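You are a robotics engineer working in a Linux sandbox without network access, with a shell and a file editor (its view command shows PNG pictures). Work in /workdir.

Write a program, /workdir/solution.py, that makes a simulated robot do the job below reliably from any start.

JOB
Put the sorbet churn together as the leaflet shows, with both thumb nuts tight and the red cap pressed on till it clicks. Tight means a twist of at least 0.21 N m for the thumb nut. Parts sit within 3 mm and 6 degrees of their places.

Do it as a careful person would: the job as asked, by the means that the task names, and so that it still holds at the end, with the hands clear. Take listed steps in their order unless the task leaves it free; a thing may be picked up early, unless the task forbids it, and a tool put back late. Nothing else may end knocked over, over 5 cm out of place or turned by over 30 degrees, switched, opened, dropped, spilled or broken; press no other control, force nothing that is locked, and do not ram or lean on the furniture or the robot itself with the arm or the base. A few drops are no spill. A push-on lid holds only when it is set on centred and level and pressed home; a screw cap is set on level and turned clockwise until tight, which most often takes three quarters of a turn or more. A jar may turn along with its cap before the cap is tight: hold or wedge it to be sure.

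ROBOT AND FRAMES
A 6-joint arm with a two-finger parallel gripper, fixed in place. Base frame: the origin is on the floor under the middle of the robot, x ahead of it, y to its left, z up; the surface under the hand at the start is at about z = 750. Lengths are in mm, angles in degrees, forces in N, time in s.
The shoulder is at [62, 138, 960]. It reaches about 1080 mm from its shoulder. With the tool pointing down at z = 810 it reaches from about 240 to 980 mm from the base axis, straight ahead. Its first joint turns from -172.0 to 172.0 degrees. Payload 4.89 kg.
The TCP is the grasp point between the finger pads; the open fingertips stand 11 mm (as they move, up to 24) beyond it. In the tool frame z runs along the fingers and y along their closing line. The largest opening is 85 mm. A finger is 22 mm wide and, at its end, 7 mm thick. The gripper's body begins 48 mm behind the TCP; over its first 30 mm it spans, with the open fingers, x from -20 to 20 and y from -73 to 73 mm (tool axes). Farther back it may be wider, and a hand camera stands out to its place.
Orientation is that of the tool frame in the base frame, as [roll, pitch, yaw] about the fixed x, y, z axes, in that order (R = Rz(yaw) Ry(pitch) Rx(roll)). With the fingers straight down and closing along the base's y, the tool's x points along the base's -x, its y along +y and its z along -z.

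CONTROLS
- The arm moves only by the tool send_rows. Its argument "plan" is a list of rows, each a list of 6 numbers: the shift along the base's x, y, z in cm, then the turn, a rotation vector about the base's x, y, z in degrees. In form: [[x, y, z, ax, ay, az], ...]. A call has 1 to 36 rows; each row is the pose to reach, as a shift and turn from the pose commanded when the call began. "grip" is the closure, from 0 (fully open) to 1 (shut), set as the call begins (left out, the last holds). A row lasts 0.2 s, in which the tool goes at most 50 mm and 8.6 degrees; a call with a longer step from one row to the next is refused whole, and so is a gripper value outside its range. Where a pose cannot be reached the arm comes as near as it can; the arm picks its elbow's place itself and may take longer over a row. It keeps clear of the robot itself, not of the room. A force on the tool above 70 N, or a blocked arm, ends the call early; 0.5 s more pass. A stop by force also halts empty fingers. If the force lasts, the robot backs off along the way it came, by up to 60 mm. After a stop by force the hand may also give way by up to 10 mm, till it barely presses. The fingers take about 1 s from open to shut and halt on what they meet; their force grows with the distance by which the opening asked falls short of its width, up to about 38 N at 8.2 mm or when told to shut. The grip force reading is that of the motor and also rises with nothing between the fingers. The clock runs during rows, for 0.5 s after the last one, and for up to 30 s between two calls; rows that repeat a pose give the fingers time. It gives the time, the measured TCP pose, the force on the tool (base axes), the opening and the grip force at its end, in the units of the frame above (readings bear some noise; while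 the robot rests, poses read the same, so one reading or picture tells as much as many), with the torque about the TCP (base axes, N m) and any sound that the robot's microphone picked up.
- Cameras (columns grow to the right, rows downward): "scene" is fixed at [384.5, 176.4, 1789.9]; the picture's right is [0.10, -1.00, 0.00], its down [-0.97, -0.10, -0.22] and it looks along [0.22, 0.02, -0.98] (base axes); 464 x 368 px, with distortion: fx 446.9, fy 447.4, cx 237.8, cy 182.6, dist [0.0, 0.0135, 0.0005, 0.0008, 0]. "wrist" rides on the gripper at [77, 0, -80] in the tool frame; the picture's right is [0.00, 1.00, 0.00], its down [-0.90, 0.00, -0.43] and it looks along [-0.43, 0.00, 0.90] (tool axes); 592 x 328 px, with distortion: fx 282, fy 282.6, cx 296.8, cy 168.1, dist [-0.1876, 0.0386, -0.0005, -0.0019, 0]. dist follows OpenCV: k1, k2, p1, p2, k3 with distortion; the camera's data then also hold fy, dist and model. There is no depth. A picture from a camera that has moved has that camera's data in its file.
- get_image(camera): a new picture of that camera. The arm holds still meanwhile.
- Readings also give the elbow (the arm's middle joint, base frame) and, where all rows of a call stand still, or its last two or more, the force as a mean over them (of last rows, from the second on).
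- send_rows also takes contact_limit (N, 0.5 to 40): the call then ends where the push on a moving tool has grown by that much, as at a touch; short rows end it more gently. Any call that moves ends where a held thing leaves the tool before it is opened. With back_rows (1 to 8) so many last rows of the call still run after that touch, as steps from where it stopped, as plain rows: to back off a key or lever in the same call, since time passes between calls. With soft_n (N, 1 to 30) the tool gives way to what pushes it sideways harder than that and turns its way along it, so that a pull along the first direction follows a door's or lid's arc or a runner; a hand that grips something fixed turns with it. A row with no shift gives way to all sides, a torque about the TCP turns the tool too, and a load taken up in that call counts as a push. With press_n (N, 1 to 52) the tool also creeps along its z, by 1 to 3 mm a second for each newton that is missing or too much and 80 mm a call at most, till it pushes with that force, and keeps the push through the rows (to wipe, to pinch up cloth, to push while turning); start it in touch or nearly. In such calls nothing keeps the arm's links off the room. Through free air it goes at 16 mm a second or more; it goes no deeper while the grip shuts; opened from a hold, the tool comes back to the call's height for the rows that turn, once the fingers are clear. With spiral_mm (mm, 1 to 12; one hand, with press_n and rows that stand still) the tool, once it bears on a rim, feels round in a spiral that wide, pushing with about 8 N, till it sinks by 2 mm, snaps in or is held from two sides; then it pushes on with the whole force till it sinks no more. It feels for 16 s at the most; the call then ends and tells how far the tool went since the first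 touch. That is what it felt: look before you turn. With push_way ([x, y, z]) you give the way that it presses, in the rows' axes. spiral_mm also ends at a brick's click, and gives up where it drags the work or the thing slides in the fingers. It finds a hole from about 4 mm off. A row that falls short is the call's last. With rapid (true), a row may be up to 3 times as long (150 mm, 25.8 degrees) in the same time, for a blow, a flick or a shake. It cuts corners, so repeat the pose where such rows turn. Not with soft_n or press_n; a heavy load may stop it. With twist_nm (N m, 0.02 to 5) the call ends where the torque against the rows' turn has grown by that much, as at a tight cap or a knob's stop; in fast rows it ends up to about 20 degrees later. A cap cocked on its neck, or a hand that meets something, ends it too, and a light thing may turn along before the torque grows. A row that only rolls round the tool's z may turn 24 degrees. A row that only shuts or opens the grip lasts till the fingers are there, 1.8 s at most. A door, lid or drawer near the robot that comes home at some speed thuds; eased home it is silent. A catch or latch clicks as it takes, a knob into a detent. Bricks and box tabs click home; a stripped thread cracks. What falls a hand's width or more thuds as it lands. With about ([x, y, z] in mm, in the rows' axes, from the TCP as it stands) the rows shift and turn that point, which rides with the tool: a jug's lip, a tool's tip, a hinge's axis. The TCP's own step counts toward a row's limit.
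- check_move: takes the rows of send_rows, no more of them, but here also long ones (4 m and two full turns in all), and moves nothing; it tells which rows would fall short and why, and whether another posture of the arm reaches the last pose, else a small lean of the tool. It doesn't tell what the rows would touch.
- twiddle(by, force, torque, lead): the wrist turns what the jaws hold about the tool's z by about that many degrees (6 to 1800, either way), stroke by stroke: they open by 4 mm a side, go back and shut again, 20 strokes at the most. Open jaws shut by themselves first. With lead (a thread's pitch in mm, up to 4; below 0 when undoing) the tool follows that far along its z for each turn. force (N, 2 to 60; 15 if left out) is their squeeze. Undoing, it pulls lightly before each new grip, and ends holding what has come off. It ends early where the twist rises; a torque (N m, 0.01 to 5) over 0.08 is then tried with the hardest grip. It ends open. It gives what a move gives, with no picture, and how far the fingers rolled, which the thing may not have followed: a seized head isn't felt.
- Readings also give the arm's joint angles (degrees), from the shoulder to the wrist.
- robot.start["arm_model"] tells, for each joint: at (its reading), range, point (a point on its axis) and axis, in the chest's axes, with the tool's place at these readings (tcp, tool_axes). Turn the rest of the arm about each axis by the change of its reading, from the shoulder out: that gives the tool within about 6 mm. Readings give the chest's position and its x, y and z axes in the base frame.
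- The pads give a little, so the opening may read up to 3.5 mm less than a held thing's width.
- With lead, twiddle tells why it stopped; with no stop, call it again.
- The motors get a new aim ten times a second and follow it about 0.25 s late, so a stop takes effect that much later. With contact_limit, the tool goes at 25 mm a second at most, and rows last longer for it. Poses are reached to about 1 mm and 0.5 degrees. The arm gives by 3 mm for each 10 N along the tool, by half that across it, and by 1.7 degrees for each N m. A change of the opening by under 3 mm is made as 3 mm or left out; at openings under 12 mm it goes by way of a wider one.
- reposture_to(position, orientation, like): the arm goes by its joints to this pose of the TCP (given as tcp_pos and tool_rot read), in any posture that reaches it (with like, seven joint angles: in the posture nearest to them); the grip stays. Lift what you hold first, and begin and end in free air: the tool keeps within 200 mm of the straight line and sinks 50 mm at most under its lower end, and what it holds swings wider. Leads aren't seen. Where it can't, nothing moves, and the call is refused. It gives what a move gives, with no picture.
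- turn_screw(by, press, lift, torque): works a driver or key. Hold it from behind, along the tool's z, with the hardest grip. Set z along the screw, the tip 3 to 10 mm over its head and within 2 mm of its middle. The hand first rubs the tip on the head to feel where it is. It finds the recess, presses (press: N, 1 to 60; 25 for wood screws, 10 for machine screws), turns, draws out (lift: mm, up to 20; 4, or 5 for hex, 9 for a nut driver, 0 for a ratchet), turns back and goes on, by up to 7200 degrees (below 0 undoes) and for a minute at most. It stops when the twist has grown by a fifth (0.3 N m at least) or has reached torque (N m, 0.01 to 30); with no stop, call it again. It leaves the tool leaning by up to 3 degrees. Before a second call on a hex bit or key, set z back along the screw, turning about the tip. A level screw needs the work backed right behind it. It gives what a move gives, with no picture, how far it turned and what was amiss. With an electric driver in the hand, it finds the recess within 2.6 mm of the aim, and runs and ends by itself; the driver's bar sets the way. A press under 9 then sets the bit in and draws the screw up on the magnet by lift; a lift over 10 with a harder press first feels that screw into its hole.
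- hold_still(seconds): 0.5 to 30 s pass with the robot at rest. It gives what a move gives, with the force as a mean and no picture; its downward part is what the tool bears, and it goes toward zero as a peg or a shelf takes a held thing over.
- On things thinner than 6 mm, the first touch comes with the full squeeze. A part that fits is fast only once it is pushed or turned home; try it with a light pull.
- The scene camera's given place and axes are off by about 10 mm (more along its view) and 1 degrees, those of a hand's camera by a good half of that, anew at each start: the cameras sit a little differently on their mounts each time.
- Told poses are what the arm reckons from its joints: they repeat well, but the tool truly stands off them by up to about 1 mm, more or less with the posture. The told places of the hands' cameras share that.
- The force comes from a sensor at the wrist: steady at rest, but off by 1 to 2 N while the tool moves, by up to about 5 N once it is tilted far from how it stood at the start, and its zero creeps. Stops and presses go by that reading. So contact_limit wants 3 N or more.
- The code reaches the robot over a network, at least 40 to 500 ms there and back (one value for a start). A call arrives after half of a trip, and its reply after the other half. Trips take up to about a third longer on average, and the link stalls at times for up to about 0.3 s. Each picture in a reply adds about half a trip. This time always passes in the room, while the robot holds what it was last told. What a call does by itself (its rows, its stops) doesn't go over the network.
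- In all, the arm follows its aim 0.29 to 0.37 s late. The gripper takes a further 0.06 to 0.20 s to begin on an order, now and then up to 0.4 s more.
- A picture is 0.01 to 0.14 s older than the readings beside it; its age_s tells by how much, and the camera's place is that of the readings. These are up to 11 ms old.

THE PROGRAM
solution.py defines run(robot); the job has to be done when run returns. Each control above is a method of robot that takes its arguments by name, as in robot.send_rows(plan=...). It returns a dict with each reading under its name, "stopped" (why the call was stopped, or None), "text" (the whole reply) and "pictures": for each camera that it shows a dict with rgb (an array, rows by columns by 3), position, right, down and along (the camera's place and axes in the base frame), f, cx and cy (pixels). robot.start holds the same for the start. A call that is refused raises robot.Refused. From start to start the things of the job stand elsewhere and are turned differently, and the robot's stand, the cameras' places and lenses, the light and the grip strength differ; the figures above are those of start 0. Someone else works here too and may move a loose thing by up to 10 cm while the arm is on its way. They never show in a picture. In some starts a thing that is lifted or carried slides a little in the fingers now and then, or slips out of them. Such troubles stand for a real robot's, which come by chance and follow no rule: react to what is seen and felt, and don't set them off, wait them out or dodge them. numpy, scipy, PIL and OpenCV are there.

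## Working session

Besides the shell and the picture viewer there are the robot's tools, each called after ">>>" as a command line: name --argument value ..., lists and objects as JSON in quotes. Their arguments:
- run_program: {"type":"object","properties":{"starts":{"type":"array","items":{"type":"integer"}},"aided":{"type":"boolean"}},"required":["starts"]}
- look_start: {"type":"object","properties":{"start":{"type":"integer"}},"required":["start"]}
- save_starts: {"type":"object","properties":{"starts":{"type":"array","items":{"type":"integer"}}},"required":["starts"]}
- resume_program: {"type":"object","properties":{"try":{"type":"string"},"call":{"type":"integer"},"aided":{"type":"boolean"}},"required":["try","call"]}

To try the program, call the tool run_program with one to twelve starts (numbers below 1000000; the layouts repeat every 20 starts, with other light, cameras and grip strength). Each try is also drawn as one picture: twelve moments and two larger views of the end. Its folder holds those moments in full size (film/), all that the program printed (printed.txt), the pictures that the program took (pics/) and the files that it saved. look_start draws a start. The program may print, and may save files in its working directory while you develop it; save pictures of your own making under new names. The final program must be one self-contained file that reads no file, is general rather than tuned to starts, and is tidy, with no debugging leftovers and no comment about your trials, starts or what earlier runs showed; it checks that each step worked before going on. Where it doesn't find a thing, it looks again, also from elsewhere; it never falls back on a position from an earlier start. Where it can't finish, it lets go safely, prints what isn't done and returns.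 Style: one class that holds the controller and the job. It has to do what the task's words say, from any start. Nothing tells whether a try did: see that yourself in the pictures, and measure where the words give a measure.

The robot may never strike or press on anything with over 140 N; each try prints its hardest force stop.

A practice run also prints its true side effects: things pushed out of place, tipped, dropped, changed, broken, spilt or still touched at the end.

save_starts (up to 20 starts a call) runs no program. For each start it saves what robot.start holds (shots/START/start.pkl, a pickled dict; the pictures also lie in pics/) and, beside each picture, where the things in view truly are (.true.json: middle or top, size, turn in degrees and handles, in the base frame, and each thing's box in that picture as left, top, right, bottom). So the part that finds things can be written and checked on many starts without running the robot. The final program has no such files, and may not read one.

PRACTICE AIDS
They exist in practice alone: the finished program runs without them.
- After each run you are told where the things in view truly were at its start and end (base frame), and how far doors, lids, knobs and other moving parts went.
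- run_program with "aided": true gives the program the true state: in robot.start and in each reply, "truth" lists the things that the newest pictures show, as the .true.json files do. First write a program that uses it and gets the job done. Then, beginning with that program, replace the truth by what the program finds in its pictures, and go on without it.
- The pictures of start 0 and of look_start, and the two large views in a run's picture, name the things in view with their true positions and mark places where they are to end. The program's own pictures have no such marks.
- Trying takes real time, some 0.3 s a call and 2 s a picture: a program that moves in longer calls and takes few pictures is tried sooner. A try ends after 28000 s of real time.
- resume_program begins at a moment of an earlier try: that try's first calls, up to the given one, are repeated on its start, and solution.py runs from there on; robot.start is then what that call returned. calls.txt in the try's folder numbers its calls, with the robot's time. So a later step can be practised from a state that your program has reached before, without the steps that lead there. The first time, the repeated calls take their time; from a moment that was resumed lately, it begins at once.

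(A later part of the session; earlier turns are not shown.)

```bash
cd /workdir/dev; cat models.py; cat kin.py
```

```text
def ring(radius, x=0.0, corners=32, phase=0.0):
    angles = np.radians(phase + np.arange(corners) * 360 / corners)
    return np.c_[x + radius * np.cos(angles), radius * np.sin(angles)]


def oblong(x0, x1, half_width):
    return np.array([[x0, -half_width], [x1, -half_width], [x1, half_width], [x0, half_width]], float)


def square(side):
    return oblong(-side / 2, side / 2, side / 2)


def teeth(count, flank, phase):
    """A gear's outline from its flank, given as (radius, half thickness) from root to tip."""
    tooth = [(r, -half, 0) for r, half in flank] + [(r, half, 0) for r, half in flank[::-1]]
    return np.vstack([apply(turn("z", phase + k * 360 / count), tooth)[:, :2] for k in range(count)])


def contour(outline, z, spacing=1.5):
    """Points on a level outline, as rows of place and direction."""
    sides = np.roll(outline, -1, axis=0) - outline
    lengths = np.linalg.norm(sides, axis=1)
    rows = []
    for start, side, length in zip(outline, sides, lengths):
        count = max(1, int(length / spacing))
        rows += [(*(start + side * (k + 0.5) / count), z, *side / length, 0) for k in range(count)]
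    return np.array(rows)


def circle(radius, z, x=0.0):
    corners = int(np.clip(4 * radius, 16, 96))
    return contour(ring(radius / np.cos(np.pi / corners), x, corners), z, np.inf)


def uprights(corners, z0, z1):
    """Points on upright edges, as rows of place and direction."""
    heights = np.linspace(z0, z1, int(np.clip((z1 - z0) / 1.5, 3, 30)) + 2)[1:-1]
    return np.array([(x, y, z, 0, 0, 1) for x, y in corners for z in heights], float)


def prism(outline, z0, z1):
    """A convex upright solid, with its corners and its faces (rows of outward normal and offset)."""
    sides = np.roll(outline, -1, axis=0) - outline
    normals = np.c_[sides[:, 1], -sides[:, 0]] / np.linalg.norm(sides, axis=1)[:, None]
    walls = np.c_[normals, np.zeros(len(outline)), np.sum(normals * outline, axis=1)]
    return SimpleNamespace(faces=np.vstack([walls, [0, 0, -1, -z0], [0, 0, 1, z1]]),
                           corners=np.array([(x, y, z) for x, y in outline for z in (z0, z1)], float))


def placed(solid, pose):
    normals = solid.faces[:, :3] @ pose[:3, :3].T
    return SimpleNamespace(faces=np.c_[normals, solid.faces[:, 3] + normals @ pose[:3, 3]], corners=apply(pose, solid.corners))


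def drum(radius, z0, z1, x=0.0):
    return prism(ring(radius, x, 20), z0, z1)


def tube(inner, outer, z0, z1):
    inside, outside = ring(inner, corners=10), ring(outer / np.cos(np.pi / 14), corners=10)
    return [prism(np.array([inside[k - 1], outside[k - 1], outside[k], inside[k]]), z0, z1) for k in range(10)]


def rod(radius, z0, z1, x=0.0):
    return radius, z1 - z0, shift(x, 0, z0)


def outlines(cylinder, eye):
    """The two edges that a rod shows from a place, none if it is seen end on."""
    radius, length, foot = cylinder
    x, y, z = apply(inv(foot), eye)
    if np.hypot(x, y) < radius + 0.12 * abs(z):
        return np.zeros((0, 6))
    angles = np.arctan2(y, x) + np.array([-1, 1]) * np.arccos(radius / np.hypot(x, y))
    return placed_edges(uprights(radius * np.c_[np.cos(angles), np.sin(angles)], 0, length), foot)


def placed_edges(edges, pose):
    return np.c_[apply(pose, edges[:, :3]), edges[:, 3:] @ pose[:3, :3].T]


def dots(colour, z, places):
    return colour, np.c_[places, np.full(len(places), z)]


def model(edges, solids, rods=(), colours=(), symmetry=0):
    """A part in its own frame, foot at the origin.

    edges are its sharp edges, rods the cylinders whose outlines depend on the view, solids what hides
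    things, colours the points of known colour, and symmetry the least turn that leaves it looking the
    same (0 if it is round). Its level edges serve to spot it on the table.
    """
    edges, size = np.vstack(edges), max(np.linalg.norm(solid.corners, axis=1).max() for solid in solids)
    return SimpleNamespace(edges=edges, level=edges[(edges[:, 5] == 0) & (edges[:, 2] > 0)], solids=solids, rods=rods,
                           colours=colours, symmetry=symmetry, size=size)


def combined(members, symmetry=180):
    """One model of parts that are given as (model, pose)."""
    return model([placed_edges(part.edges, pose) for part, pose in members],
                 [placed(solid, pose) for part, pose in members for solid in part.solids],
                 [(radius, length, pose @ foot) for part, pose in members for radius, length, foot in part.rods],
                 [(colour, apply(pose, points)) for part, pose in members for colour, points in part.colours], symmetry)


def fallen(kind, colours):
    """The model of a part that has fallen over and come to rest on its side."""
    part = combined([(MODELS[kind], RESTS[kind])], 360)
    edges = np.vstack([part.edges] + [outlines(cylinder, (0, 0, 1000)) for cylinder in part.rods])
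    part.level, part.colours = edges[(np.abs(edges[:, 5]) < 0.6) & (edges[:, 2] > 12)], colours
    part.level[:, 2] = 4 * np.round(part.level[:, 2] / 4)
    return part


STUD_X, PIN_X, HANDLE_X, PITCH = 88.0, 44.6, 55.0, 1.0
LEAFLET_SLANT = 0.715
LEAFLET_UP = np.array([LEAFLET_SLANT, 1, 0]) / np.hypot(LEAFLET_SLANT, 1)
BRACKETS = oblong(74.7, 100, 13), oblong(-100, -74.7, 13)
PADDLES = oblong(5, 36.1, 1.6), oblong(-36.1, -5, 1.6)
PADDLES += tuple(paddle @ turn("z", 90)[:2, :2] for paddle in PADDLES)
LARGE_TEETH = teeth(24, [(26.8, 2.05), (29.4, 1.75), (31.95, 0.7)], 0)
SMALL_TEETH = teeth(12, [(12.1, 1.7), (14.8, 1.7), (17.1, 0.6)], 15)

MODELS = {
    "pail": model(
        [circle(74.9, 105), circle(66.8, 105)] + [contour(b, 124) for b in BRACKETS],
        [drum(66, 0, 45), drum(71, 45, 80)] + tube(68, 74, 80, 105) + [prism(b, 120, 124) for b in BRACKETS]
        + [prism(oblong(x - 2, x + 2, 13), 72, 120) for x in (78, -78)] + [drum(3, 124, 157, x) for x in (STUD_X, -STUD_X)],
        [rod(3, 125, 155, x) for x in (STUD_X, -STUD_X)],
        [dots("wood", 105, ring(71)), dots("green", 124, np.vstack([ring(8, x, 8) for x in (STUD_X, -STUD_X)]))], 180),
    "canister": model(
        [circle(40, 100), circle(38.4, 100), circle(40, 2)], [drum(40, 0, 100)], [rod(40, 3, 97)],
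        [dots("grey", 100, ring(30)), dots("grey", 50, ring(20))]),
    "dasher": model(
        [contour(p, 80) for p in PADDLES] + [uprights(np.vstack([p[np.hypot(*p.T) > 30] for p in PADDLES]), 0, 80),
                                             contour(square(6.5), 143, 0.8), uprights(square(6.6), 123, 143)],
        [prism(p, 0, 80) for p in PADDLES] + [drum(5, 0, 123), prism(square(6.6), 123, 143), drum(2.3, 143, 151)],
        [rod(5, 82, 122), rod(2.3, 143, 150)],
        [dots("grey", 80, ring(20)), dots("busy", 40, ring(18))], 90),
    "lid": model(
        [circle(43, 10), circle(13, 23.5), circle(5.7, 23.8)],
        [drum(37, 0, 7), drum(43, 7, 10), drum(13, 10, 23.6)], [rod(12.9, 11, 23)],
        [dots("blue", 10, np.vstack([ring(24), ring(38)]))]),
    "bridge": model(
        [contour(oblong(-103, 103, 18), 15.8, 3), contour(oblong(-103, 103, 18), 9, 6), circle(5.7, 16),
         circle(3.45, 16, STUD_X), circle(3.45, 16, -STUD_X)],
        [prism(oblong(-103, 103, 18), 8.9, 15.9), drum(3.1, 16, 46, PIN_X)], [rod(3.1, 17, 42, PIN_X)],
        [dots("green", 16, contour(oblong(-98, 98, 13), 16, 10)[:, :2])], 360),
    "nut": model(
        [contour(ring(14.05, corners=12), 15.3), contour(ring(13.9, corners=12), 5.5), circle(3.15, 15.8)],
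        [drum(8, 0, 5.5), prism(ring(14, corners=12), 5.5, 15.4)], [rod(13.6, 6, 15)],
        [dots("black", 16, np.vstack([ring(7, corners=8), ring(11, corners=16)]))], 30),
    "large gear": model(
        [contour(LARGE_TEETH, 8), contour(LARGE_TEETH, 0.5), circle(12, 19.6), contour(square(7.5), 20, 0.6)],
        [drum(28, 0, 8), drum(12, 8, 19.7)], [rod(11.8, 9, 19)],
        [dots("brass", 8, np.vstack([ring(18), ring(24)]))], 90),
    "cap": model(
        [circle(9, 11.9), circle(8.75, 0.3)], [drum(8.9, 0, 12.2)], [rod(8.8, 1, 11)],
        [dots("red", 12, np.vstack([ring(3, corners=4), ring(6, corners=12)]))]),
    "small gear": model(
        [contour(SMALL_TEETH, 8), contour(SMALL_TEETH, 0.3), circle(10, 35.9), contour(square(9.75), 55.6, 0.8),
         uprights(square(9.8), 36, 55)],
        [drum(13.5, 0, 8), drum(10, 8, 36), prism(square(9.8), 36, 55.7)], [rod(9.9, 9, 35)],
        [dots("busy", 8, ring(13, corners=12)), dots("grey", 36, ring(7, corners=12)), dots("busy", 36, ring(7))], 90),
    "crank": model(
        [circle(12.25, 16.5), circle(12.2, 0), contour(square(10.5), 17, 0.8), contour(oblong(8, 63.5, 7), 5.5),
         contour(oblong(8, 63.5, 6.8), 0.3)],
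        [drum(12.3, 0, 16.6), prism(oblong(8, 63.5, 6.9), 0, 5.6), drum(7, 7, 24, HANDLE_X), drum(10, 24, 43, HANDLE_X)],
        [rod(12.15, 1, 15), rod(10, 30, 40, HANDLE_X)],
        [dots("green", 16, ring(9.5, corners=12)), dots("green", 6, [(x, 0) for x in range(16, 40, 3)]),
         dots("wood", 42, ring(5, HANDLE_X, 10))], 360),
    "leaflet": model(
        [np.array([(LEAFLET_SLANT * y, y, z, *LEAFLET_UP) for y in range(10, 260, 6) for z in (-210, 210)]),
         np.array([(LEAFLET_SLANT * 2, 2, z, 0, 0, 1) for z in range(-205, 206, 10)])],
        [prism(np.array([[0.0, 0], [200, 0], [LEAFLET_SLANT * 265, 265]]), -210, 210)]),
}
RESTS = {"canister": shift(-50, 0, 40) @ turn("y", 90),
         "dasher": shift(-60, 0, 26.7) @ turn("y", 90) @ turn("z", 45),
         "bridge": turn("x", -116.4) @ shift(0, -18, -15.9)}
MODELS.update({
    "fallen canister": fallen("canister", [dots("grey", 78, oblong(-30, 30, 10))]),
    "fallen dasher": fallen("dasher", [dots("busy", 40, ring(14, -20)), dots("grey", 32, [(x, 0) for x in range(25, 60, 3)])]),
    "fallen bridge": fallen("bridge", [dots("green", 33.5, [(x, 12.9) for x in range(-95, 96, 5)])]),
})


def fingertip(opening):
    """How far the fingertips stand beyond the TCP."""
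    return np.sqrt(57.1 ** 2 - (opening / 2 - 4.9) ** 2) - 32


def fingers(opening):
    """The solids of both fingers in the tool frame."""
    y, z = opening / 2, fingertip(opening)
    boxes = [(11.5, y, y + 8, z - 38, z), (9, y + 7, y + 15, z - 45, z - 8), (18, y, y + 32, z - 62, z - 33),
             (20, 0, 73, -80, -48)]
    return [prism(side * np.array([[-half, y0], [half, y0], [half, y1], [-half, y1]]), z0, z1)
            for half, y0, y1, z0, z1 in boxes for side in (1, -1)]
def turn(axis, degrees):
    """The pose of a turn about the x, y or z axis."""
    pose = np.eye(4)
    i, j = {"x": (1, 2), "y": (2, 0), "z": (0, 1)}[axis]
    c, s = np.cos(np.radians(degrees)), np.sin(np.radians(degrees))
    pose[i, i], pose[i, j], pose[j, i], pose[j, j] = c, -s, s, c
    return pose


def shift(x=0.0, y=0.0, z=0.0):
    pose = np.eye(4)
    pose[:3, 3] = x, y, z
    return pose


def nudge(six):
    """The pose of a shift (mm) and a rotation vector (degrees)."""
    pose = shift(*six[:3])
    pose[:3, :3] = Rotation.from_rotvec(six[3:], degrees=True).as_matrix()
    return pose


def between(start, end):
    """The shift and rotation vector, in the base's axes, that lead from one pose to another."""
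    spin = Rotation.from_matrix(end[:3, :3] @ start[:3, :3].T).as_rotvec(degrees=True)
    return np.r_[end[:3, 3] - start[:3, 3], spin]


def moved(pose, six):
    """A pose after a shift and a turn about its own origin, both in the base's axes."""
    result = shift(*(pose[:3, 3] + six[:3]))
    result[:3, :3] = nudge(six)[:3, :3] @ pose[:3, :3]
    return result


def apply(pose, points):
    return np.asarray(points, float) @ pose[:3, :3].T + pose[:3, 3]


def yaw_of(pose):
    return np.degrees(np.arctan2(pose[1, 0], pose[0, 0]))


def wrap(degrees, period=360.0):
    return (degrees + period / 2) % period - period / 2


DOWN = turn("y", 180)
ROOT = shift(60, 0, 960)
UPPER_ARM, FOREARM, WRIST, SIDE, HAND = 425.0, 392.0, 100.0, 134.0, 242.1
JOINT_RANGE = np.array([[-160, 160], [-60, 105], [16, 150], [-55, 260], [15, 165], [-168, 168]])


def links(joints):
    """The frames of shoulder, elbow, first wrist joint, second wrist joint and tool."""
    shoulder = ROOT @ turn("z", joints[0]) @ turn("y", joints[1])
    elbow = shoulder @ shift(z=UPPER_ARM) @ turn("y", joints[2])
    pitch = elbow @ shift(z=FOREARM) @ turn("y", -joints[3])
    roll = pitch @ shift(WRIST, SIDE) @ turn("x", 90 - joints[4])
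    return shoulder, elbow, pitch, roll, roll @ shift(z=-HAND) @ turn("z", -joints[5]) @ DOWN


def joints_for(tool, slack=0.0):
    """The joint angles of the elbow-up posture for a tool pose, or None out of reach."""
    x, y, z = apply(tool, (0, 0, -HAND)) - ROOT[:3, 3]
    radius = np.hypot(x, y)
    if radius < 2 * SIDE:
        return None
    pan = np.degrees(np.arctan2(y, x) - np.arcsin(SIDE / radius))
    m = turn("z", -pan) @ tool @ DOWN
    pitch, roll, spin = np.arctan2(m[0, 2], m[2, 2]), np.arcsin(-m[1, 2]), np.arctan2(m[1, 0], m[1, 1])
    out, up = np.sqrt(radius ** 2 - SIDE ** 2) - WRIST * np.cos(pitch), z + WRIST * np.sin(pitch)
    cosine = (out ** 2 + up ** 2 - UPPER_ARM ** 2 - FOREARM ** 2) / (2 * UPPER_ARM * FOREARM)
    if abs(cosine) > 1:
        return None
    bend = np.arccos(cosine)
    lean = np.arctan2(out, up) - np.arctan2(FOREARM * np.sin(bend), UPPER_ARM + FOREARM * cosine)
    joints = np.r_[pan, np.degrees([lean, bend, lean + bend - pitch, np.pi / 2 - roll, -spin])]
    return joints if np.all((joints + slack > JOINT_RANGE[:, 0]) & (joints - slack < JOINT_RANGE[:, 1])) else None
```

```bash
cd /workdir/dev; cat vision.py detect.py
```

```text
def project(lens, points):
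    """The pixels of points in the camera's frame; those outside the lens's field fall far off."""
    k1, k2, p1, p2, k3 = lens["dist"]
    depth = np.maximum(points[..., 2], 1.0)
    x, y = points[..., 0] / depth, points[..., 1] / depth
    r2 = x * x + y * y
    radial = np.where(r2 < 3.5, 1 + r2 * (k1 + r2 * (k2 + r2 * k3)), 5.0)
    u = x * radial + 2 * p1 * x * y + p2 * (r2 + 2 * x * x)
    v = y * radial + 2 * p2 * x * y + p1 * (r2 + 2 * y * y)
    return np.stack([lens["f"] * u + lens["cx"], lens["fy"] * v + lens["cy"]], -1)


def sample(image, pixels):
    """The image at a two-dimensional array of pixels."""
    return cv2.remap(image, pixels.astype(np.float32), None, cv2.INTER_LINEAR, borderMode=cv2.BORDER_REPLICATE)


def in_frame(view, pixels, margin=3):
    size = np.array(view.rgb.shape[1::-1])
    return np.all((pixels > margin) & (pixels < size - 1 - margin), axis=-1)


def opponents(rgb):
    """Brightness and two colour differences, the latter stressed since shadows leave them alone."""
    mix = np.array([[0.3, 0.5, 0.2], [0.9, -0.9, 0.0], [0.45, 0.45, -0.9]], np.float32)
    return rgb @ mix.T


def edge_field(rgb):
    """The direction of edges as cosine and sine of twice its angle, fading out where they are weak."""
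    image = opponents(cv2.GaussianBlur(rgb, (0, 0), 0.7))
    gx, gy = cv2.Sobel(image, cv2.CV_32F, 1, 0) / 8, cv2.Sobel(image, cv2.CV_32F, 0, 1) / 8
    xx, yy, xy = (gx * gx).sum(-1), (gy * gy).sum(-1), (gx * gy).sum(-1)
    floor = 3 * np.median(xx + yy) + (0.025 * image[..., 0] + 0.5) ** 2
    return np.dstack([xx - yy, 2 * xy]) / (xx + yy + floor)[..., None]


def camera_pose(picture):
    pose = shift(*picture["position"])
    axes = np.stack([picture["right"], picture["down"], picture["along"]], axis=1)
    pose[:3, :3] = Rotation.from_matrix(axes).as_matrix()
    return pose


def make_view(picture, tool, hand, gains):
    """A picture of the wrist camera; hand lists the solids that ride along in front of it."""
    rgb = (picture["rgb"] * gains).astype(np.float32)
    return SimpleNamespace(rgb=rgb, lens=picture, tool=tool, hand=hand, edges=edge_field(rgb), signal=opponents(rgb))


def hidden(points, eye, solids, margin):
    """Which points the solids, grown by the margin, hide from the eye."""
    result = np.zeros(len(points), bool)
    for solid in solids:
        room = solid.faces[:, 3] + margin - points @ solid.faces[:, :3].T
        rate = (eye - points) @ solid.faces[:, :3].T + 1e-9
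        enter = np.where(rate < 0, room / rate, 0).max(axis=1)
        leave = np.where(rate > 0, room / rate, 1).min(axis=1)
        result |= enter < leave
    return result


def unhidden(points, pose, view, mount, others):
    """Which points of a part at this pose neither the fingers nor other parts hide."""
    camera = view.tool @ mount
    seen = in_frame(view, project(view.lens, apply(inv(camera) @ pose, points)))
    for solids, place, margin in [(view.hand, view.tool, 0.8)] + [(MODELS[n].solids, p, -0.5) for n, p in others]:
        seen &= ~hidden(apply(inv(place) @ pose, points), apply(inv(place), camera[:3, 3]), solids, margin)
    return seen


def visible_edges(part, pose, view, mount, others):
    """The points on a part's edges that a view shows, and the normals of these edges in the picture."""
    to_camera = inv(view.tool @ mount) @ pose
    eye = inv(to_camera)[:3, 3]
    edges = np.vstack([part.edges] + [outlines(cylinder, eye) for cylinder in part.rods])
    seen = ~hidden(edges[:, :3], eye, part.solids, -0.2) & unhidden(edges[:, :3], pose, view, mount, others)
    points, directions = edges[seen, :3], edges[seen, 3:]
    along = project(view.lens, apply(to_camera, points + directions)) - project(view.lens, apply(to_camera, points))
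    length = np.linalg.norm(along, axis=1)
    long_enough = length > 0.15 * np.median(length) if len(length) else length > 0
    return points[long_enough], (along[:, ::-1] * (1, -1) / (length[:, None] + 1e-9))[long_enough]


def search(part, poses, offsets, views, mount, others=(), blur=1.0, reluctance=0.003):
    """Of these poses, each shifted by each offset, the one whose edges match best.

    Where the pictures leave it open, the first pose and no offset are preferred.
    """
    fields = [cv2.GaussianBlur(view.edges, (0, 0), blur) if blur else view.edges for view in views]
    best = (-1.0, poses[0])
    for pose in poses:
        total, count = np.zeros(len(offsets)), 10
        for view, field in zip(views, fields):
            points, normals = visible_edges(part, pose, view, mount, others)
            if len(points):
                to_camera = inv(view.tool @ mount)
                spots = apply(to_camera @ pose, points) + (offsets @ to_camera[:3, :3].T)[:, None]
                doubled = np.c_[normals[:, 0] ** 2 - normals[:, 1] ** 2, 2 * normals[:, 0] * normals[:, 1]]
                total += np.einsum("knc,nc->k", sample(field, project(view.lens, spots)), doubled)
                count += len(points)
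        score = total / count - reluctance * (np.linalg.norm(offsets, axis=1) + np.linalg.norm(between(poses[0], pose)[3:]))
        if score.max() > best[0]:
            best = (score.max(), shift(*offsets[score.argmax()]) @ pose)
    return best[1]


def nearest_edges(view, pixels, normals, reach):
    """How far along each normal the picture's edge lies, in pixels, and how clear it is (0 to 1)."""
    steps = np.arange(-2 * reach - 1, 2 * reach + 1.1, 0.5)
    line = pixels[:, None] + normals[:, None] * steps[:, None]
    aside = (normals[:, ::-1] * (1, -1))[:, None]
    profile = sum(sample(view.signal, line + k * aside) for k in (-1, 0, 1)) / 3
    slope = np.linalg.norm(profile[:, 3:] - profile[:, :-3], axis=2) / 1.5
    steps = steps[:-3] + 0.75
    left, middle, right = slope[:, :-2], slope[:, 1:-1], slope[:, 2:]
    merit = np.where((middle >= left) & (middle > right), middle, 0) * np.exp(-0.5 * (steps[1:-1] / reach) ** 2)
    at = np.arange(len(pixels)), merit.argmax(axis=1)
    fraction = (left[at] - right[at]) / np.minimum(left[at] - 2 * middle[at] + right[at], -1e-6) / 2
    floor = 0.04 * profile[..., 0].mean(axis=1) + 2
    return steps[1:-1][at[1]] + 0.5 * np.clip(fraction, -0.5, 0.5), merit[at] ** 2 / (merit[at] ** 2 + floor ** 2)


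def fit(items, views, mount, others=(), mount_spread=(0,) * 6):
    """Fits the poses of parts, and with mount_spread the camera's mount too, to the edges in the views.

    Each item is (model, pose, spread); a spread tells how far the pose may be off along and about its own
    axes (mm, degrees). Returns the poses, the mount, and for each part the share of its edges found in place.
    """
    scale = np.array([spread for _, _, spread in items] + [mount_spread], float)
    state, shares = np.zeros(scale.shape), np.zeros(len(items))
    for reach in (2.5, 2.0, 1.5, 1.2, 1.0, 1.0):
        rows, gaps, weights, clarity, owners = [], [], [], [], []
        for (k, (part, start, _)), view in product(enumerate(items), views):
            def pixels_at(state):
                to_camera = inv(view.tool @ mount @ nudge(state[-1] * scale[-1])) @ start @ nudge(state[k] * scale[k])
                return project(view.lens, apply(to_camera, points))

            points, normals = visible_edges(part, start @ nudge(state[k] * scale[k]), view, mount @ nudge(state[-1] * scale[-1]),
                                            [(name, pose) for name, pose in others if pose is not start])
            if len(points):
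                pixels, slopes = pixels_at(state), np.zeros((len(points), *state.shape))
                for owner, axis in product((k, -1), range(6)):
                    if scale[owner, axis]:
                        trial = state.copy()
                        trial[owner, axis] += 0.01
                        slopes[:, owner, axis] = np.sum((pixels_at(trial) - pixels) * normals, axis=1) / 0.01
                gap, clear = nearest_edges(view, pixels, normals, reach)
                rows.append(slopes.reshape(len(points), -1))
                gaps.append(gap)
                weights.append(clear * min(1.0, 60 / len(points)))
                clarity.append(clear)
                owners.append(np.full(len(points), k))
        if not rows:
            break
        rows, gaps, weights, clarity, owners = (np.concatenate(pieces) for pieces in (rows, gaps, weights, clarity, owners))
        step = np.zeros(state.size)
        for _ in range(4):
            weighted = rows.T * weights / (1 + ((gaps - rows @ step) / (0.5 * reach)) ** 2)
            step = np.linalg.solve(weighted @ rows + np.eye(state.size), weighted @ gaps - state.ravel())
        state += step.reshape(state.shape)
        in_place = clarity * (np.abs(gaps - rows @ step) < 0.8)
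        shares = np.bincount(owners, in_place, len(items)) / (np.bincount(owners, minlength=len(items)) + 10)
    changes = [nudge(six) for six in state * scale]
    return [start @ change for (_, start, _), change in zip(items, changes)], mount @ changes[-1], shares


def refine(part, pose, spread, views, mount, others=()):
    """One part's fitted pose, and the share of its edges found in place."""
    poses, _, shares = fit([(part, pose, np.multiply(spread, (1, 1, 1, 1, 1, part.symmetry > 0)))], views, mount, others)
    return poses[0], shares[0]
TABLE_Z = 750.0
HUES = {"wood": (0.28, -0.37, 0.13), "green": (-0.53, -0.26, 0.22), "blue": (-0.51, 0.3, 0.2),
        "brass": (0.23, -0.9, 0.25), "red": (1.02, -0.07, 0.4), "grey": (-0.03, 0.01, 0.12)}


def white_balance(views, mount):
    """The gains of red, green and blue that make the middle of the table look grey in the views."""
    table, colours = np.array(list(product(range(520, 800, 8), range(0, 480, 8), [TABLE_Z]))), []
    for view in views:
        pixels = project(view.lens, apply(inv(view.tool @ mount), table))
        colours.append(sample(view.rgb, pixels[None])[0, in_frame(view, pixels)])
    colour = np.median(np.vstack(colours), axis=0) + 1
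    return colour[1] / colour


def likeness(colour, rgb, level):
    """How well pixels fit a named colour (0 to 1) in a picture of this general brightness."""
    if colour == "busy":
        return cv2.GaussianBlur(np.linalg.norm(edge_field(rgb), axis=2), (0, 0), 1.5)
    logs = np.log(rgb + 12)
    red, blue, width = HUES.get(colour, HUES["grey"])
    off = (logs[..., 0] - logs[..., 1] - red) ** 2 + (logs[..., 2] - logs[..., 1] - blue) ** 2
    fit = np.exp(-0.5 * off / width ** 2)
    if colour == "black":
        fit *= np.clip((np.log(level + 12) - logs[..., 1] - 0.2) / 0.35, 0, 1)
    return fit


def colour_match(part, pose, views, mount, others=()):
    """The mean fit of a part's colours at this pose."""
    fits = []
    for view in views:
        to_camera = inv(view.tool @ mount) @ pose
        for colour, points in part.colours:
            seen = unhidden(points, pose, view, mount, others) & ~hidden(points, inv(to_camera)[:3, 3], part.solids, -1.5)
            if colour != "busy" and seen.any():
                pixels = project(view.lens, apply(to_camera, points[seen]))
                fits += list(likeness(colour, sample(view.rgb, pixels[None]), np.median(view.rgb))[0])
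    return np.sum(fits) / (len(fits) + 2)


def uncovered(view, mount, others):
    """A mask of the pixels that show neither the fingers nor the given parts."""
    mask = np.ones(view.rgb.shape[:2], np.float32)
    for solids, pose in [(view.hand, view.tool)] + [(MODELS[name].solids, pose) for name, pose in others]:
        for solid in solids:
            a, b = solid.corners[:, None, None], solid.corners[None, :, None]
            filled = (a + (b - a) * np.linspace(0, 1, 5 if len(a) > 8 else 20)[:, None]).reshape(-1, 3)
            points = apply(inv(view.tool @ mount) @ pose, filled)
            points = points[np.hypot(points[:, 0], points[:, 1]) < 1.85 * points[:, 2]]
            if len(points) > 2:
                cv2.fillConvexPoly(mask, cv2.convexHull(project(view.lens, points).round().astype(np.int32)), 0)
    mask[[0, -1]] = mask[:, [0, -1]] = 0
    return cv2.erode(mask, np.ones((5, 5)))


def candidates(part, views, mount, others, count=4, cell=2.0):
    """The likeliest poses of a part that stands on the table, from level maps merged over the views."""
    grid = np.mgrid[330:1130:cell, -350:850:cell].transpose(1, 2, 0).astype(np.float32)
    masks = [uncovered(view, mount, others) for view in views]

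    def merged(z, feature):
        points = np.dstack([grid, np.full(grid.shape[:2], TABLE_Z + z, np.float32)])
        total, weights = 0.0, 0.15
        for view, mask in zip(views, masks):
            inside = apply(inv(view.tool @ mount), points).astype(np.float32)
            pixels = project(view.lens, inside)
            weight = (sample(mask, pixels) * np.clip(350 / np.linalg.norm(inside, axis=2), 0, 1.2) ** 2)[..., None]
            total = total + weight * np.atleast_3d(feature(sample(view.rgb, pixels), np.median(view.rgb)))
            weights = weights + weight
        return total / weights

    level, edge_terms, colour_terms = part.level, [], []
    for z in set(level[:, 2]):
        layer = cv2.GaussianBlur(merged(z, lambda rgb, _: edge_field(rgb)), (0, 0), 0.6)
        rows = level[level[:, 2] == z]
        edge_terms.append((layer[..., 0] + 1j * layer[..., 1], rows[:, 0] + 1j * rows[:, 1], rows[:, 3] + 1j * rows[:, 4]))
    for colour, points in part.colours:
        colour_terms.append((merged(points[0, 2], partial(likeness, colour))[..., 0], points[:, 0] + 1j * points[:, 1]))

    def score(turns, gather):
        """The match, averaged over turns that are given as complex factors."""
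        edges = sum(gather(layer, np.outer(turns, places), np.outer(turns, ways) ** 2) for layer, places, ways in edge_terms)
        colours = sum(gather(layer, np.outer(turns, places), 1 / len(places)) for layer, places in colour_terms)
        return (edges / len(level) / len(turns) + 0.1) * (colours / len(colour_terms) / len(turns)) ** 2

    def steps(places):
        return np.round(np.stack([places.real.ravel(), places.imag.ravel()]) / cell).astype(int)

    def everywhere(layer, places, weights):
        half = np.abs(steps(places)).max()
        kernel = np.zeros((2 * half + 1,) * 2, complex)
        np.add.at(kernel, tuple(half - steps(places)), np.ravel(weights))
        return fftconvolve(layer, kernel, "same").real

    def at_likely(layer, places, weights):
        cells = np.ravel_multi_index(likely[:, :, None] + steps(places)[:, None], layer.shape, mode="clip")
        return np.sum(layer.ravel()[cells] * np.ravel(weights), axis=1).real

    yaws = np.arange(0, max(part.symmetry, 1), np.degrees(3 / np.hypot(level[:, 0], level[:, 1]).max()))
    turns = np.exp(1j * np.radians(yaws))
    overall = score(turns, everywhere)
    likely = np.array(np.unravel_index(np.argsort(-overall, axis=None)[:1500], overall.shape))
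    scores = np.array([score([one], at_likely) for one in turns])
    spots, best, poses = grid[tuple(likely)], scores.max(axis=0), []
    while len(poses) < count and best.max() > 0:
        k = best.argmax()
        poses.append(shift(*spots[k], TABLE_Z) @ turn("z", yaws[scores[:, k].argmax()]))
        best[np.linalg.norm(spots - spots[k], axis=1) < 22] = 0
    return poses


def offset_grid(reach, step):
    return np.array([(x, y, 0.0) for x in np.arange(-reach, reach + 1e-6, step) for y in np.arange(-reach, reach + 1e-6, step)])


def settle_pose(part, pose, views, mount, others, reach, swing):
    """The best pose on the same level within reach (mm) and swing (degrees), with its edge and colour match."""
    size = np.hypot(part.edges[:, 0], part.edges[:, 1]).max()
    step = min(np.degrees(1.2 / size), 4.0)
    half = round(min(swing, part.symmetry / 2) / step)
    poses = [pose @ turn("z", k * step) for k in sorted(range(-half, half + 1), key=abs)]
    pose = search(part, poses, offset_grid(reach, 1.0), views, mount, others)
    pose, share = refine(part, pose, (2, 2, 0, 0, 0, 4), views, mount, others)
    return pose, share, colour_match(part, pose, views, mount, others)


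def mouth_first(pose, views, mount, others):
    """The pose of the fallen canister with x toward its mouth, which looks uneven while its bottom looks even."""
    disc = np.vstack([np.c_[ring(radius, corners=radius), np.zeros(radius)] for radius in (10, 20, 31)])

    def unevenness(end):
        face, total = end @ shift(50, 0, 40) @ turn("y", 90), 0.0
        for view in views:
            eye, seen = apply(inv(face), (view.tool @ mount)[:3, 3]), unhidden(disc, face, view, mount, others)
            facing = eye[2] / np.linalg.norm(eye)
            if facing > 0.2 and seen.mean() > 0.5:
                pixels = project(view.lens, apply(inv(view.tool @ mount) @ face, disc[seen]))
                brightness = sample(cv2.GaussianBlur(view.signal[..., 0], (0, 0), 1), pixels[None])
                total += facing ** 2 * np.log(brightness.std() / brightness.mean() / 0.09 + 0.01)
        return total

    return max(pose, pose @ turn("z", 180), key=unevenness)


def feature_rays(views):
    """For pairs of views, the rays in the camera's frame of the spots that look alike in both."""
    sift, found, pairs = cv2.SIFT_create(contrastThreshold=0.02, enable_precise_upscale=True), [], []
    for view in views:
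        spots, looks = sift.detectAndCompute(view.signal[..., 0].astype(np.uint8), None)
        if len(spots) < 5:
            continue
        lens = view.lens
        matrix = np.array([[lens["f"], 0, lens["cx"]], [0, lens["fy"], lens["cy"]], [0, 0, 1]])
        flat = cv2.undistortPointsIter(np.array([[spot.pt] for spot in spots]), matrix, np.array(lens["dist"], float),
                                       None, None, (cv2.TERM_CRITERIA_COUNT, 20, 0))[:, 0]
        rays = np.c_[flat, np.ones(len(flat))] / np.sqrt(1 + np.sum(flat ** 2, axis=1))[:, None]
        for other, other_rays, other_looks in found:
            alike = np.array([(a.queryIdx, a.trainIdx) for a, b in cv2.BFMatcher().knnMatch(looks, other_looks, 2)
                              if a.distance < 0.75 * b.distance])
            if len(alike) and np.linalg.norm(between(view.tool, other.tool)[:3]) > 40:
                pairs.append((view, rays[alike[:, 0]], other, other_rays[alike[:, 1]]))
        found.append((view, rays, looks))
    return pairs


def crossings(pairs, mount):
    """Where the paired rays come nearest, and by what angle (radians) they miss each other."""
    points, misses = [], []
    for view, rays, other, other_rays in pairs:
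        first, second = view.tool @ mount, other.tool @ mount
        a, b, base = rays @ first[:3, :3].T, other_rays @ second[:3, :3].T, second[:3, 3] - first[:3, 3]
        across, plane_a, plane_b = np.cross(a, b), np.cross(base, a), np.cross(base, b)
        points.append(first[:3, 3] + a * (np.sum(plane_b * across, 1) / (np.sum(across ** 2, 1) + 1e-12))[:, None])
        misses.append(across @ base / np.sqrt(np.sum(plane_a ** 2 + plane_b ** 2, 1)))
    return np.vstack(points), np.concatenate(misses)


def rough_mount(pairs, told):
    """The camera's mount that makes the paired rays meet. Its place along the tool cannot be told this way."""
    def mount(five):
        return moved(told, np.insert(five, 2, 0))

    def residuals(five):
        return np.r_[300 * crossings(pairs, mount(five))[1], five / (12, 12, 2, 2, 2)]

    five = np.zeros(5)
    for scale in (3.0, 1.0, 0.5):
        five = least_squares(residuals, five, loss="cauchy", f_scale=scale).x
    return mount(five)


def find_leaflet(pairs, views, mount):
    """The pose of the leaflet, the slanted face that holds most of the matched spots; or None."""
    points, misses = crossings(pairs, mount)
    points = points[(np.abs(misses) < 0.005) & (points[:, 2] > TABLE_Z + 8) & (points[:, 2] < TABLE_Z + 270)]
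    most, pose = 20, None
    for yaw in np.arange(-45, 45.1, 0.5):
        local = apply(turn("z", -yaw), points)
        feet = local[:, 0] - LEAFLET_SLANT * (local[:, 2] - TABLE_Z)
        close = np.abs(feet[:, None] - feet) < 5
        if len(points) and close.sum(axis=1).max() > most:
            on = close[close.sum(axis=1).argmax()]
            most, pose = on.sum(), turn("z", yaw) @ shift(np.median(feet[on]), np.median(local[on, 1]), TABLE_Z) @ turn("x", 90)
    if pose is None:
        return None
    offsets = np.array([(x, 0, z) for x in np.arange(-12, 12.1, 2) for z in np.arange(-160, 160.1, 2)]) @ pose[:3, :3].T
    return search(MODELS["leaflet"], [pose @ turn("y", a) for a in np.arange(-3, 3.1, 0.75)], offsets, views, mount, (), 1.5, 0)
```

```bash
cd /workdir/dev; cat plan.py tail.py mkres.py x6.py ed.py lg
```

```text
def beads(start, end, radius):
    """Balls along a line, as rows of middle and radius."""
    count = int(np.linalg.norm(np.subtract(end, start)) / radius) + 2
    return np.c_[np.linspace(start, end, count), np.full(count, radius)]


def carried(pose, balls):
    return np.c_[apply(pose, balls[:, :3]), balls[:, 3]]


@lru_cache
def hand_balls(opening):
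    """Balls that fill the gripper and its camera, in the tool frame."""
    y, z = opening / 2, fingertip(opening)
    finger = np.vstack([beads((x, y + 3.75, z - 3.75), (x, y + 3.75, z - 37), 3.75) for x in (-7.3, 0, 7.3)]
                       + [beads((x, y + 7.5, z - 20), (x, y + 24, z - 51), 7.5) for x in (-4, 4)]
                       + [beads((x, y + 24, z - 51), (x, 60, -85), 9) for x in (-5, 5)]
                       + [beads((x, y + 8, z - 46), (x, 13, -77), 7) for x in (-12, 12)])
    return np.vstack([finger, finger * (1, -1, 1, 1), beads((0, -35, -80), (0, 35, -80), 20),
                      np.c_[ring(25, corners=10), np.tile((-93, 13), (10, 1))], beads((0, 0, -115), (0, 0, -295), 44),
                      beads((50, 0, -118), (78, 0, -97), 24)] + [beads((-42, y, -87), (-42, y, -107), 18) for y in (-10, 10)])


FOREARM_BALLS = np.vstack([beads((0, 7, 0), (0, 7, FOREARM - 30), 72), (0, 7, FOREARM, 76)])
WRIST_BALLS = np.vstack([beads((0, -10, 0), (0, SIDE, 0), 62), beads((-15, SIDE, 0), (WRIST, SIDE, 0), 60)])


@lru_cache
def part_balls(kind):
    """Points on a part's edges and corners, and balls that fill it."""
    solids = MODELS[kind].solids
    points = np.vstack([MODELS[kind].edges[::4, :3]] + [solid.corners for solid in solids])
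    grid = np.array(list(product(*(np.arange(low + 3, high, 13) for low, high in zip(points.min(axis=0), points.max(axis=0))))))
    depth = np.max([np.min(solid.faces[:, 3] - grid @ solid.faces[:, :3].T, axis=1) for solid in solids], axis=0)
    return np.vstack([np.c_[points, np.zeros(len(points))], np.c_[grid, depth][depth > 0]])


def gap(balls, things):
    """The least distance between the balls and things that are given as (kind, pose)."""
    least = np.inf
    for kind, pose in things:
        points = apply(inv(pose), balls[:, :3])
        near = np.linalg.norm(points, axis=1) - balls[:, 3] < MODELS[kind].size + 50
        for solid in MODELS[kind].solids if near.any() else ():
            over = points[near] @ solid.faces[:, :3].T - solid.faces[:, 3]
            aside, along = np.maximum(over[:, :-2].max(axis=1), 0), np.maximum(over[:, -2:].max(axis=1), 0)
            least = min(least, np.min(np.hypot(aside, along) + np.minimum(over.max(axis=1), 0) - balls[near, 3]))
    return least


def clearance(tool, load, things):
    """How far the arm, with these balls on its tool, keeps from the things; -inf out of reach."""
    joints = joints_for(tool)
    if joints is None:
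        return -np.inf
    _, elbow, pitch, _, _ = links(joints)
    balls = np.vstack([carried(tool, load), carried(elbow, FOREARM_BALLS), carried(pitch, WRIST_BALLS)])
    if np.min(balls[:, 2] - balls[:, 3]) < TABLE_Z - 1:
        return -1.0
    return min(gap(balls, things), 50.0)


def raised(pose, height):
    return shift(z=height) @ pose


def straight(start, end, step):
    """The poses of a straight move in steps of at most that many mm, or a quarter as many degrees."""
    way = between(start, end)
    count = int(max(np.linalg.norm(way[:3]), 4 * np.linalg.norm(way[3:])) / step) + 1
    return [moved(start, way * (k + 1) / count) for k in range(count)]


def by_joints(start, end):
    """The poses of a move that turns all joints evenly, in steps that fit a row."""
    first, last = joints_for(start, slack=6), joints_for(end, slack=6)
    count = int(np.linalg.norm(between(start, end)[:3]) / 40) + 1
    while True:
        poses = [links(first + (last - first) * k / count)[-1] for k in range(1, count)] + [end]
        steps = np.array([between(a, b) for a, b in zip([start] + poses, poses)])
        if np.linalg.norm(steps[:, :3], axis=1).max() < 40 and np.linalg.norm(steps[:, 3:], axis=1).max() < 8:
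            return poses
        count += 1 + count // 8


def lifted_to(pose, load, level, draw_in):
    """A reachable pose whose load clears a level, drawn in toward the arm's root by at least so much."""
    balls = carried(pose, load)
    pose = raised(pose, max(0.0, level - np.min(balls[:, 2] - balls[:, 3])))
    inward = ROOT[:2, 3] - pose[:2, 3]
    options = (shift(*inward / np.linalg.norm(inward) * way) @ pose for way in np.arange(draw_in, 300, 15))
    return next((option for option in options if joints_for(option) is not None), None)


def route(start, end, load, things):
    """The poses of a path that keeps well clear of the things, or None."""
    wanted = min(25.0, clearance(end, load, things) - 2)
    if wanted < -2:
        return None
    near = np.linalg.norm(between(start, end)[:2]) < 100
    levels = ([0] if near else []) + [TABLE_Z + height for height in (175, 210, 250, 290)]
    best = (0.0, None)
    for draw_in, level in product((0, 60, 150), levels):
        stations = [start, lifted_to(start, load, level, draw_in), lifted_to(end, load, level, draw_in), end]
        if any(station is None for station in stations):
            continue
        poses = [pose for a, b in zip(stations, stations[1:]) if not np.allclose(a, b) for pose in by_joints(a, b)] or [end]
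        room = min(clearance(pose, load, things) for pose in poses)
        if room >= wanted:
            return poses
        best = max(best, (room, poses), key=lambda option: option[0])
    return best[1]


# ---- dev tail ----
import pickle, time, traceback, sys
LOG = open('log.txt', 'w'); VIEWS = []; FITS = []
def _f(p): return ' '.join(f'{v:.1f}' for v in np.r_[p[:3, 3], Rotation.from_matrix(p[:3, :3]).as_euler('xyz', degrees=True)])
def _v(a, n=1): return ','.join(f'{v:.{n}f}' for v in a)
def L(*a): print(*a, file=LOG, flush=True)
class Proxy:
    def __init__(s, r): s.r = r; s.start = r.start; s.Refused = r.Refused; s.n = 0; s.job = None; s.texts = []
    def __getattr__(s, name):
        def call(**kw):
            out = getattr(s.r, name)(**kw); s.n += 1
            s.texts.append((s.n, name, kw, {k: v for k, v in out.items() if k != 'pictures'}))
            if name != 'get_image':
                o = {k: (round(v, 2) if isinstance(v, float) else v) for k, v in kw.items() if k != 'plan'}
                pl = f"{len(kw['plan'])}r[{_v(np.array(kw['plan'][-1]) * [10, 10, 10, 1, 1, 1])}]" if 'plan' in kw else name
                extra = ' | '.join(l for l in out['text'].split('\n') if l.split(':')[0] not in ('time', 'tcp_pos', 'tool_rot', 'ft_force', 'ft_torque', 'grip_width', 'grip_force', 'joint angles', 'elbow', 'chest position', 'chest axes'))
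                L(f"#{s.n} t{out.get('time')} {pl} {o or ''} p={_v(out['tcp_pos'])} r={_v(out['tool_rot'])} F={_v(out['ft_force'])} T={_v(out['ft_torque'], 2)} w={out['grip_width']} {extra}")
            return out
        return call
def _name(part): return next((k for k, m in MODELS.items() if m is part), 'whole')
_make_view, _fit = make_view, fit
def make_view(picture, tool, opening, gains):
    v = _make_view(picture, tool, opening, gains); v.n = PROXY.n; VIEWS.append(SimpleNamespace(n=v.n, tool=v.tool, hand=v.hand))
    L(f'view {v.n} cam-in-tool {_f(inv(tool) @ camera_pose(picture))}'); return v
def fit(items, views, mount, others=(), mount_spread=(0,) * 6):
    out = _fit(items, views, mount, others, mount_spread)
    FITS.append(dict(names=[_name(i[0]) for i in items], parts=[i[0] if _name(i[0]) == 'whole' else None for i in items], before=[i[1] for i in items], poses=out[0], mount=out[1], shares=out[2], views=[v.n for v in views], others=list(others), hands=[v.hand for v in views[-1:]]))
    if len(items) == 1 and not any(mount_spread): L(f"fit{len(FITS) - 1} {_name(items[0][0])} v{[v.n for v in views][-3:]} {_f(out[0][0])} d={_v(between(items[0][1], out[0][0]))} s={out[2][0]:.2f}")
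    else: L(f"fit{len(FITS) - 1} mount {_f(out[1])} s={_v(out[2], 2)}")
    return out
_print = print
def print(*a, **k):
    _print(*a, **k)
    if 'file' not in k: _print('>>', *a, file=LOG, flush=True)
def _trace(name):
    f = getattr(Churn, name)
    def g(self, *a, **k):
        L('==', name, *[x.kind for x in a if hasattr(x, 'kind')]); return f(self, *a, **k)
    setattr(Churn, name, g)
for _n in ('pick', 'fit_part', 'insert', 'calibrate', 'screw', 'look_again', 'set_down', 'let_go', 'bring', 'press', 'check_seated', 'leave', 'square_up', 'draw_out', 'stand_up', 'close_views'):
    if hasattr(Churn, _n): _trace(_n)
_ho = Churn.height_over
def height_over(self, goal):
    if sys._getframe(1).f_code.co_name == 'feel_way_in' and getattr(self, '_last', None) != PROXY.n and self.reading['stopped']: self._last = PROXY.n; L('HEIGHT', self.held.kind, _v(between(goal, self.tool @ self.in_hand)))
    return _ho(self, goal)
Churn.height_over = height_over
_lh = Churn.locate_held
def locate_held(self, *a):
    b = self.in_hand; r = _lh(self, *a)
    if r: L('SLID', self.held.kind, _f(inv(b) @ self.in_hand))
    return r
Churn.locate_held = locate_held
_run = run
def run(robot):
    global PROXY
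    PROXY = Proxy(robot)
    try: _run(PROXY)
    except Exception: L(traceback.format_exc()); _print('CRASH', traceback.format_exc()[-600:])
    import resource; L('RSS', resource.getrusage(resource.RUSAGE_SELF).ru_maxrss // 1024, 'cpu', round(time.process_time()))
    pickle.dump(dict(views={v.n: dict(tool=v.tool, hand=v.hand) for v in VIEWS}, fits=FITS, texts=PROXY.texts), open('log.pkl', 'wb'))
# mkres.py RUN CALL KIND [LAST]: experiment that rebuilds the state and goes on with KIND (not held)
from ov import *
run,call,kind=sys.argv[1],int(sys.argv[2]),sys.argv[3]; last=sys.argv[4] if len(sys.argv)>4 else None
G=load(run); Fs=[F for F in G['fits'] if max(F['views'])<=call and F['names']==[kind] and len(F['others'])>=10]; F=Fs[-1]
things=[(k,p.tolist()) for k,p in F['others']]+[(kind,F['poses'][0].tolist())]
area=np.vstack([apply(p,MODELS[k].solids[0].corners)[:,:2] for k,p in truth(int(run.split('start')[1]))+[o for o in F['others'] if o[0]=='leaflet']])
open('x7.py','w').write(f'''

def assemble(self):
    self.mount = np.array({F['mount'].tolist()}); self.told_mount = inv(self.aim) @ camera_pose(self.robot.get_image(camera="wrist")["pictures"]["wrist"])
    self.things = [SimpleNamespace(kind=k, pose=np.array(p)) for k, p in {things}]
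    self.work_area = Delaunay(np.array({area.round().tolist()}))
    self.built = self.named("pail") + [t for t in self.things if t.pose[2, 3] > TABLE_Z + 5]
    one = {{t.kind: t for t in self.things}}
    steps = [(one["canister"], one["pail"]), (one["dasher"], one["pail"]), (one["lid"], one["dasher"]), (one["bridge"], one["pail"])] + [(n, one["pail"], x) for n, x in zip(self.named("nut"), (STUD_X, -STUD_X))] + [(one["large gear"], one["dasher"]), (one["cap"], one["dasher"]), (one["small gear"], one["bridge"], PIN_X), (one["crank"], one["small gear"])]
    self.look_again(one[{kind!r}])
    for s in steps:
        if not self.is_built(s[0]):
            self.fit_part(*s)
            if s[0].kind == {last!r}: raise Trouble("test over")
Churn.assemble = assemble
_init = Churn.__init__
def init(self, robot):
    if "wrist" not in robot.start.get("pictures", {{}}): robot.start["pictures"] = robot.get_image(camera="wrist")["pictures"]
    _init(self, robot)
Churn.__init__ = init
''')


def lay(self, thing, yaw_pref):
    kind = thing.kind; fk = 'fallen ' + kind; old = thing.pose
    spots = list(islice(self.free_spots(thing, fk), 120))
    spots = sorted(spots, key=lambda s: abs(wrap(yaw_of(s) - yaw_pref)) // 30)
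    keep = HANDLING[kind].tilts; HANDLING[kind].tilts = (45, -45)
    try:
        for _ in range(3):
            try:
                ok = self.pick(thing, [s @ RESTS[kind] for s in spots[:40]]); break
            except Setback: self.look_again(thing)
    finally: HANDLING[kind].tilts = keep
    if not ok: _print('cannot lay', kind); return
    thing.kind, self.in_hand = fk, self.in_hand @ inv(RESTS[kind])
    self.set_down(spots)
    _print('laid', kind, _f(thing.pose)); L('LAID', kind, _f(thing.pose))
    thing.kind, thing.pose = kind, old
    self.travel(tool_pose(self.robot.start))
_fp = Churn.fit_part
def fp(self, thing, guide, x=0.0):
    rng = np.random.default_rng(int(self.robot.start['pictures']['wrist']['rgb'].sum()) + len(self.built))
    if thing.kind == 'lid': raise Trouble('test over')
    lay(self, thing, rng.uniform(-180, 180))
    _fp(self, thing, guide, x)
Churn.fit_part = fp
_mf = mouth_first
def mouth_first(pose, views, mount, others):
    r = _mf(pose, views, mount, others); L('MOUTH', _f(r)); return r
def edit(f,*pairs):
    s=open(f).read()
    for a,b in pairs:
        assert s.count(a)==1,(f,s.count(a),a)
        s=s.replace(a,b)
    open(f,'w').write(s)
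def block(f,start,end,new):
    s=open(f).read(); assert s.count(start)==1,(f,start); i=s.index(start); j=s.index(end,i+1)
    open(f,'w').write(s[:i]+new+s[j:])
#!/bin/bash
# lg run from to : compact log
f=$(ls -d /workdir/runs/$1*/log.txt | tail -1)
sed -n "/$2/,/$3/p" $f | grep -v '^view' | sed -E 's/ ?mean force: \[[^]]*\]( \|)?//; s/ ?joints allow a turn about the tool.s z of: \[[^]]*\]( \|)?//; s/-0\.0([],])/0\1/g; s/([[,])0\.0([],])/\10\2/g; s/([[,])0\.0([],])/\10\2/g; s/ t[0-9.]+ / /; s/\{.contact_limit.: ([0-9.]+)\}/cl\1/; s/,0,0,0\]/]/; s/stopped in row ([0-9]+): the force on the tool (has )?/STOP\1 /' | grep -v -E '^#[0-9]+ 2r\[0,0,0\]  p' | cut -c1-${4:-200}
```

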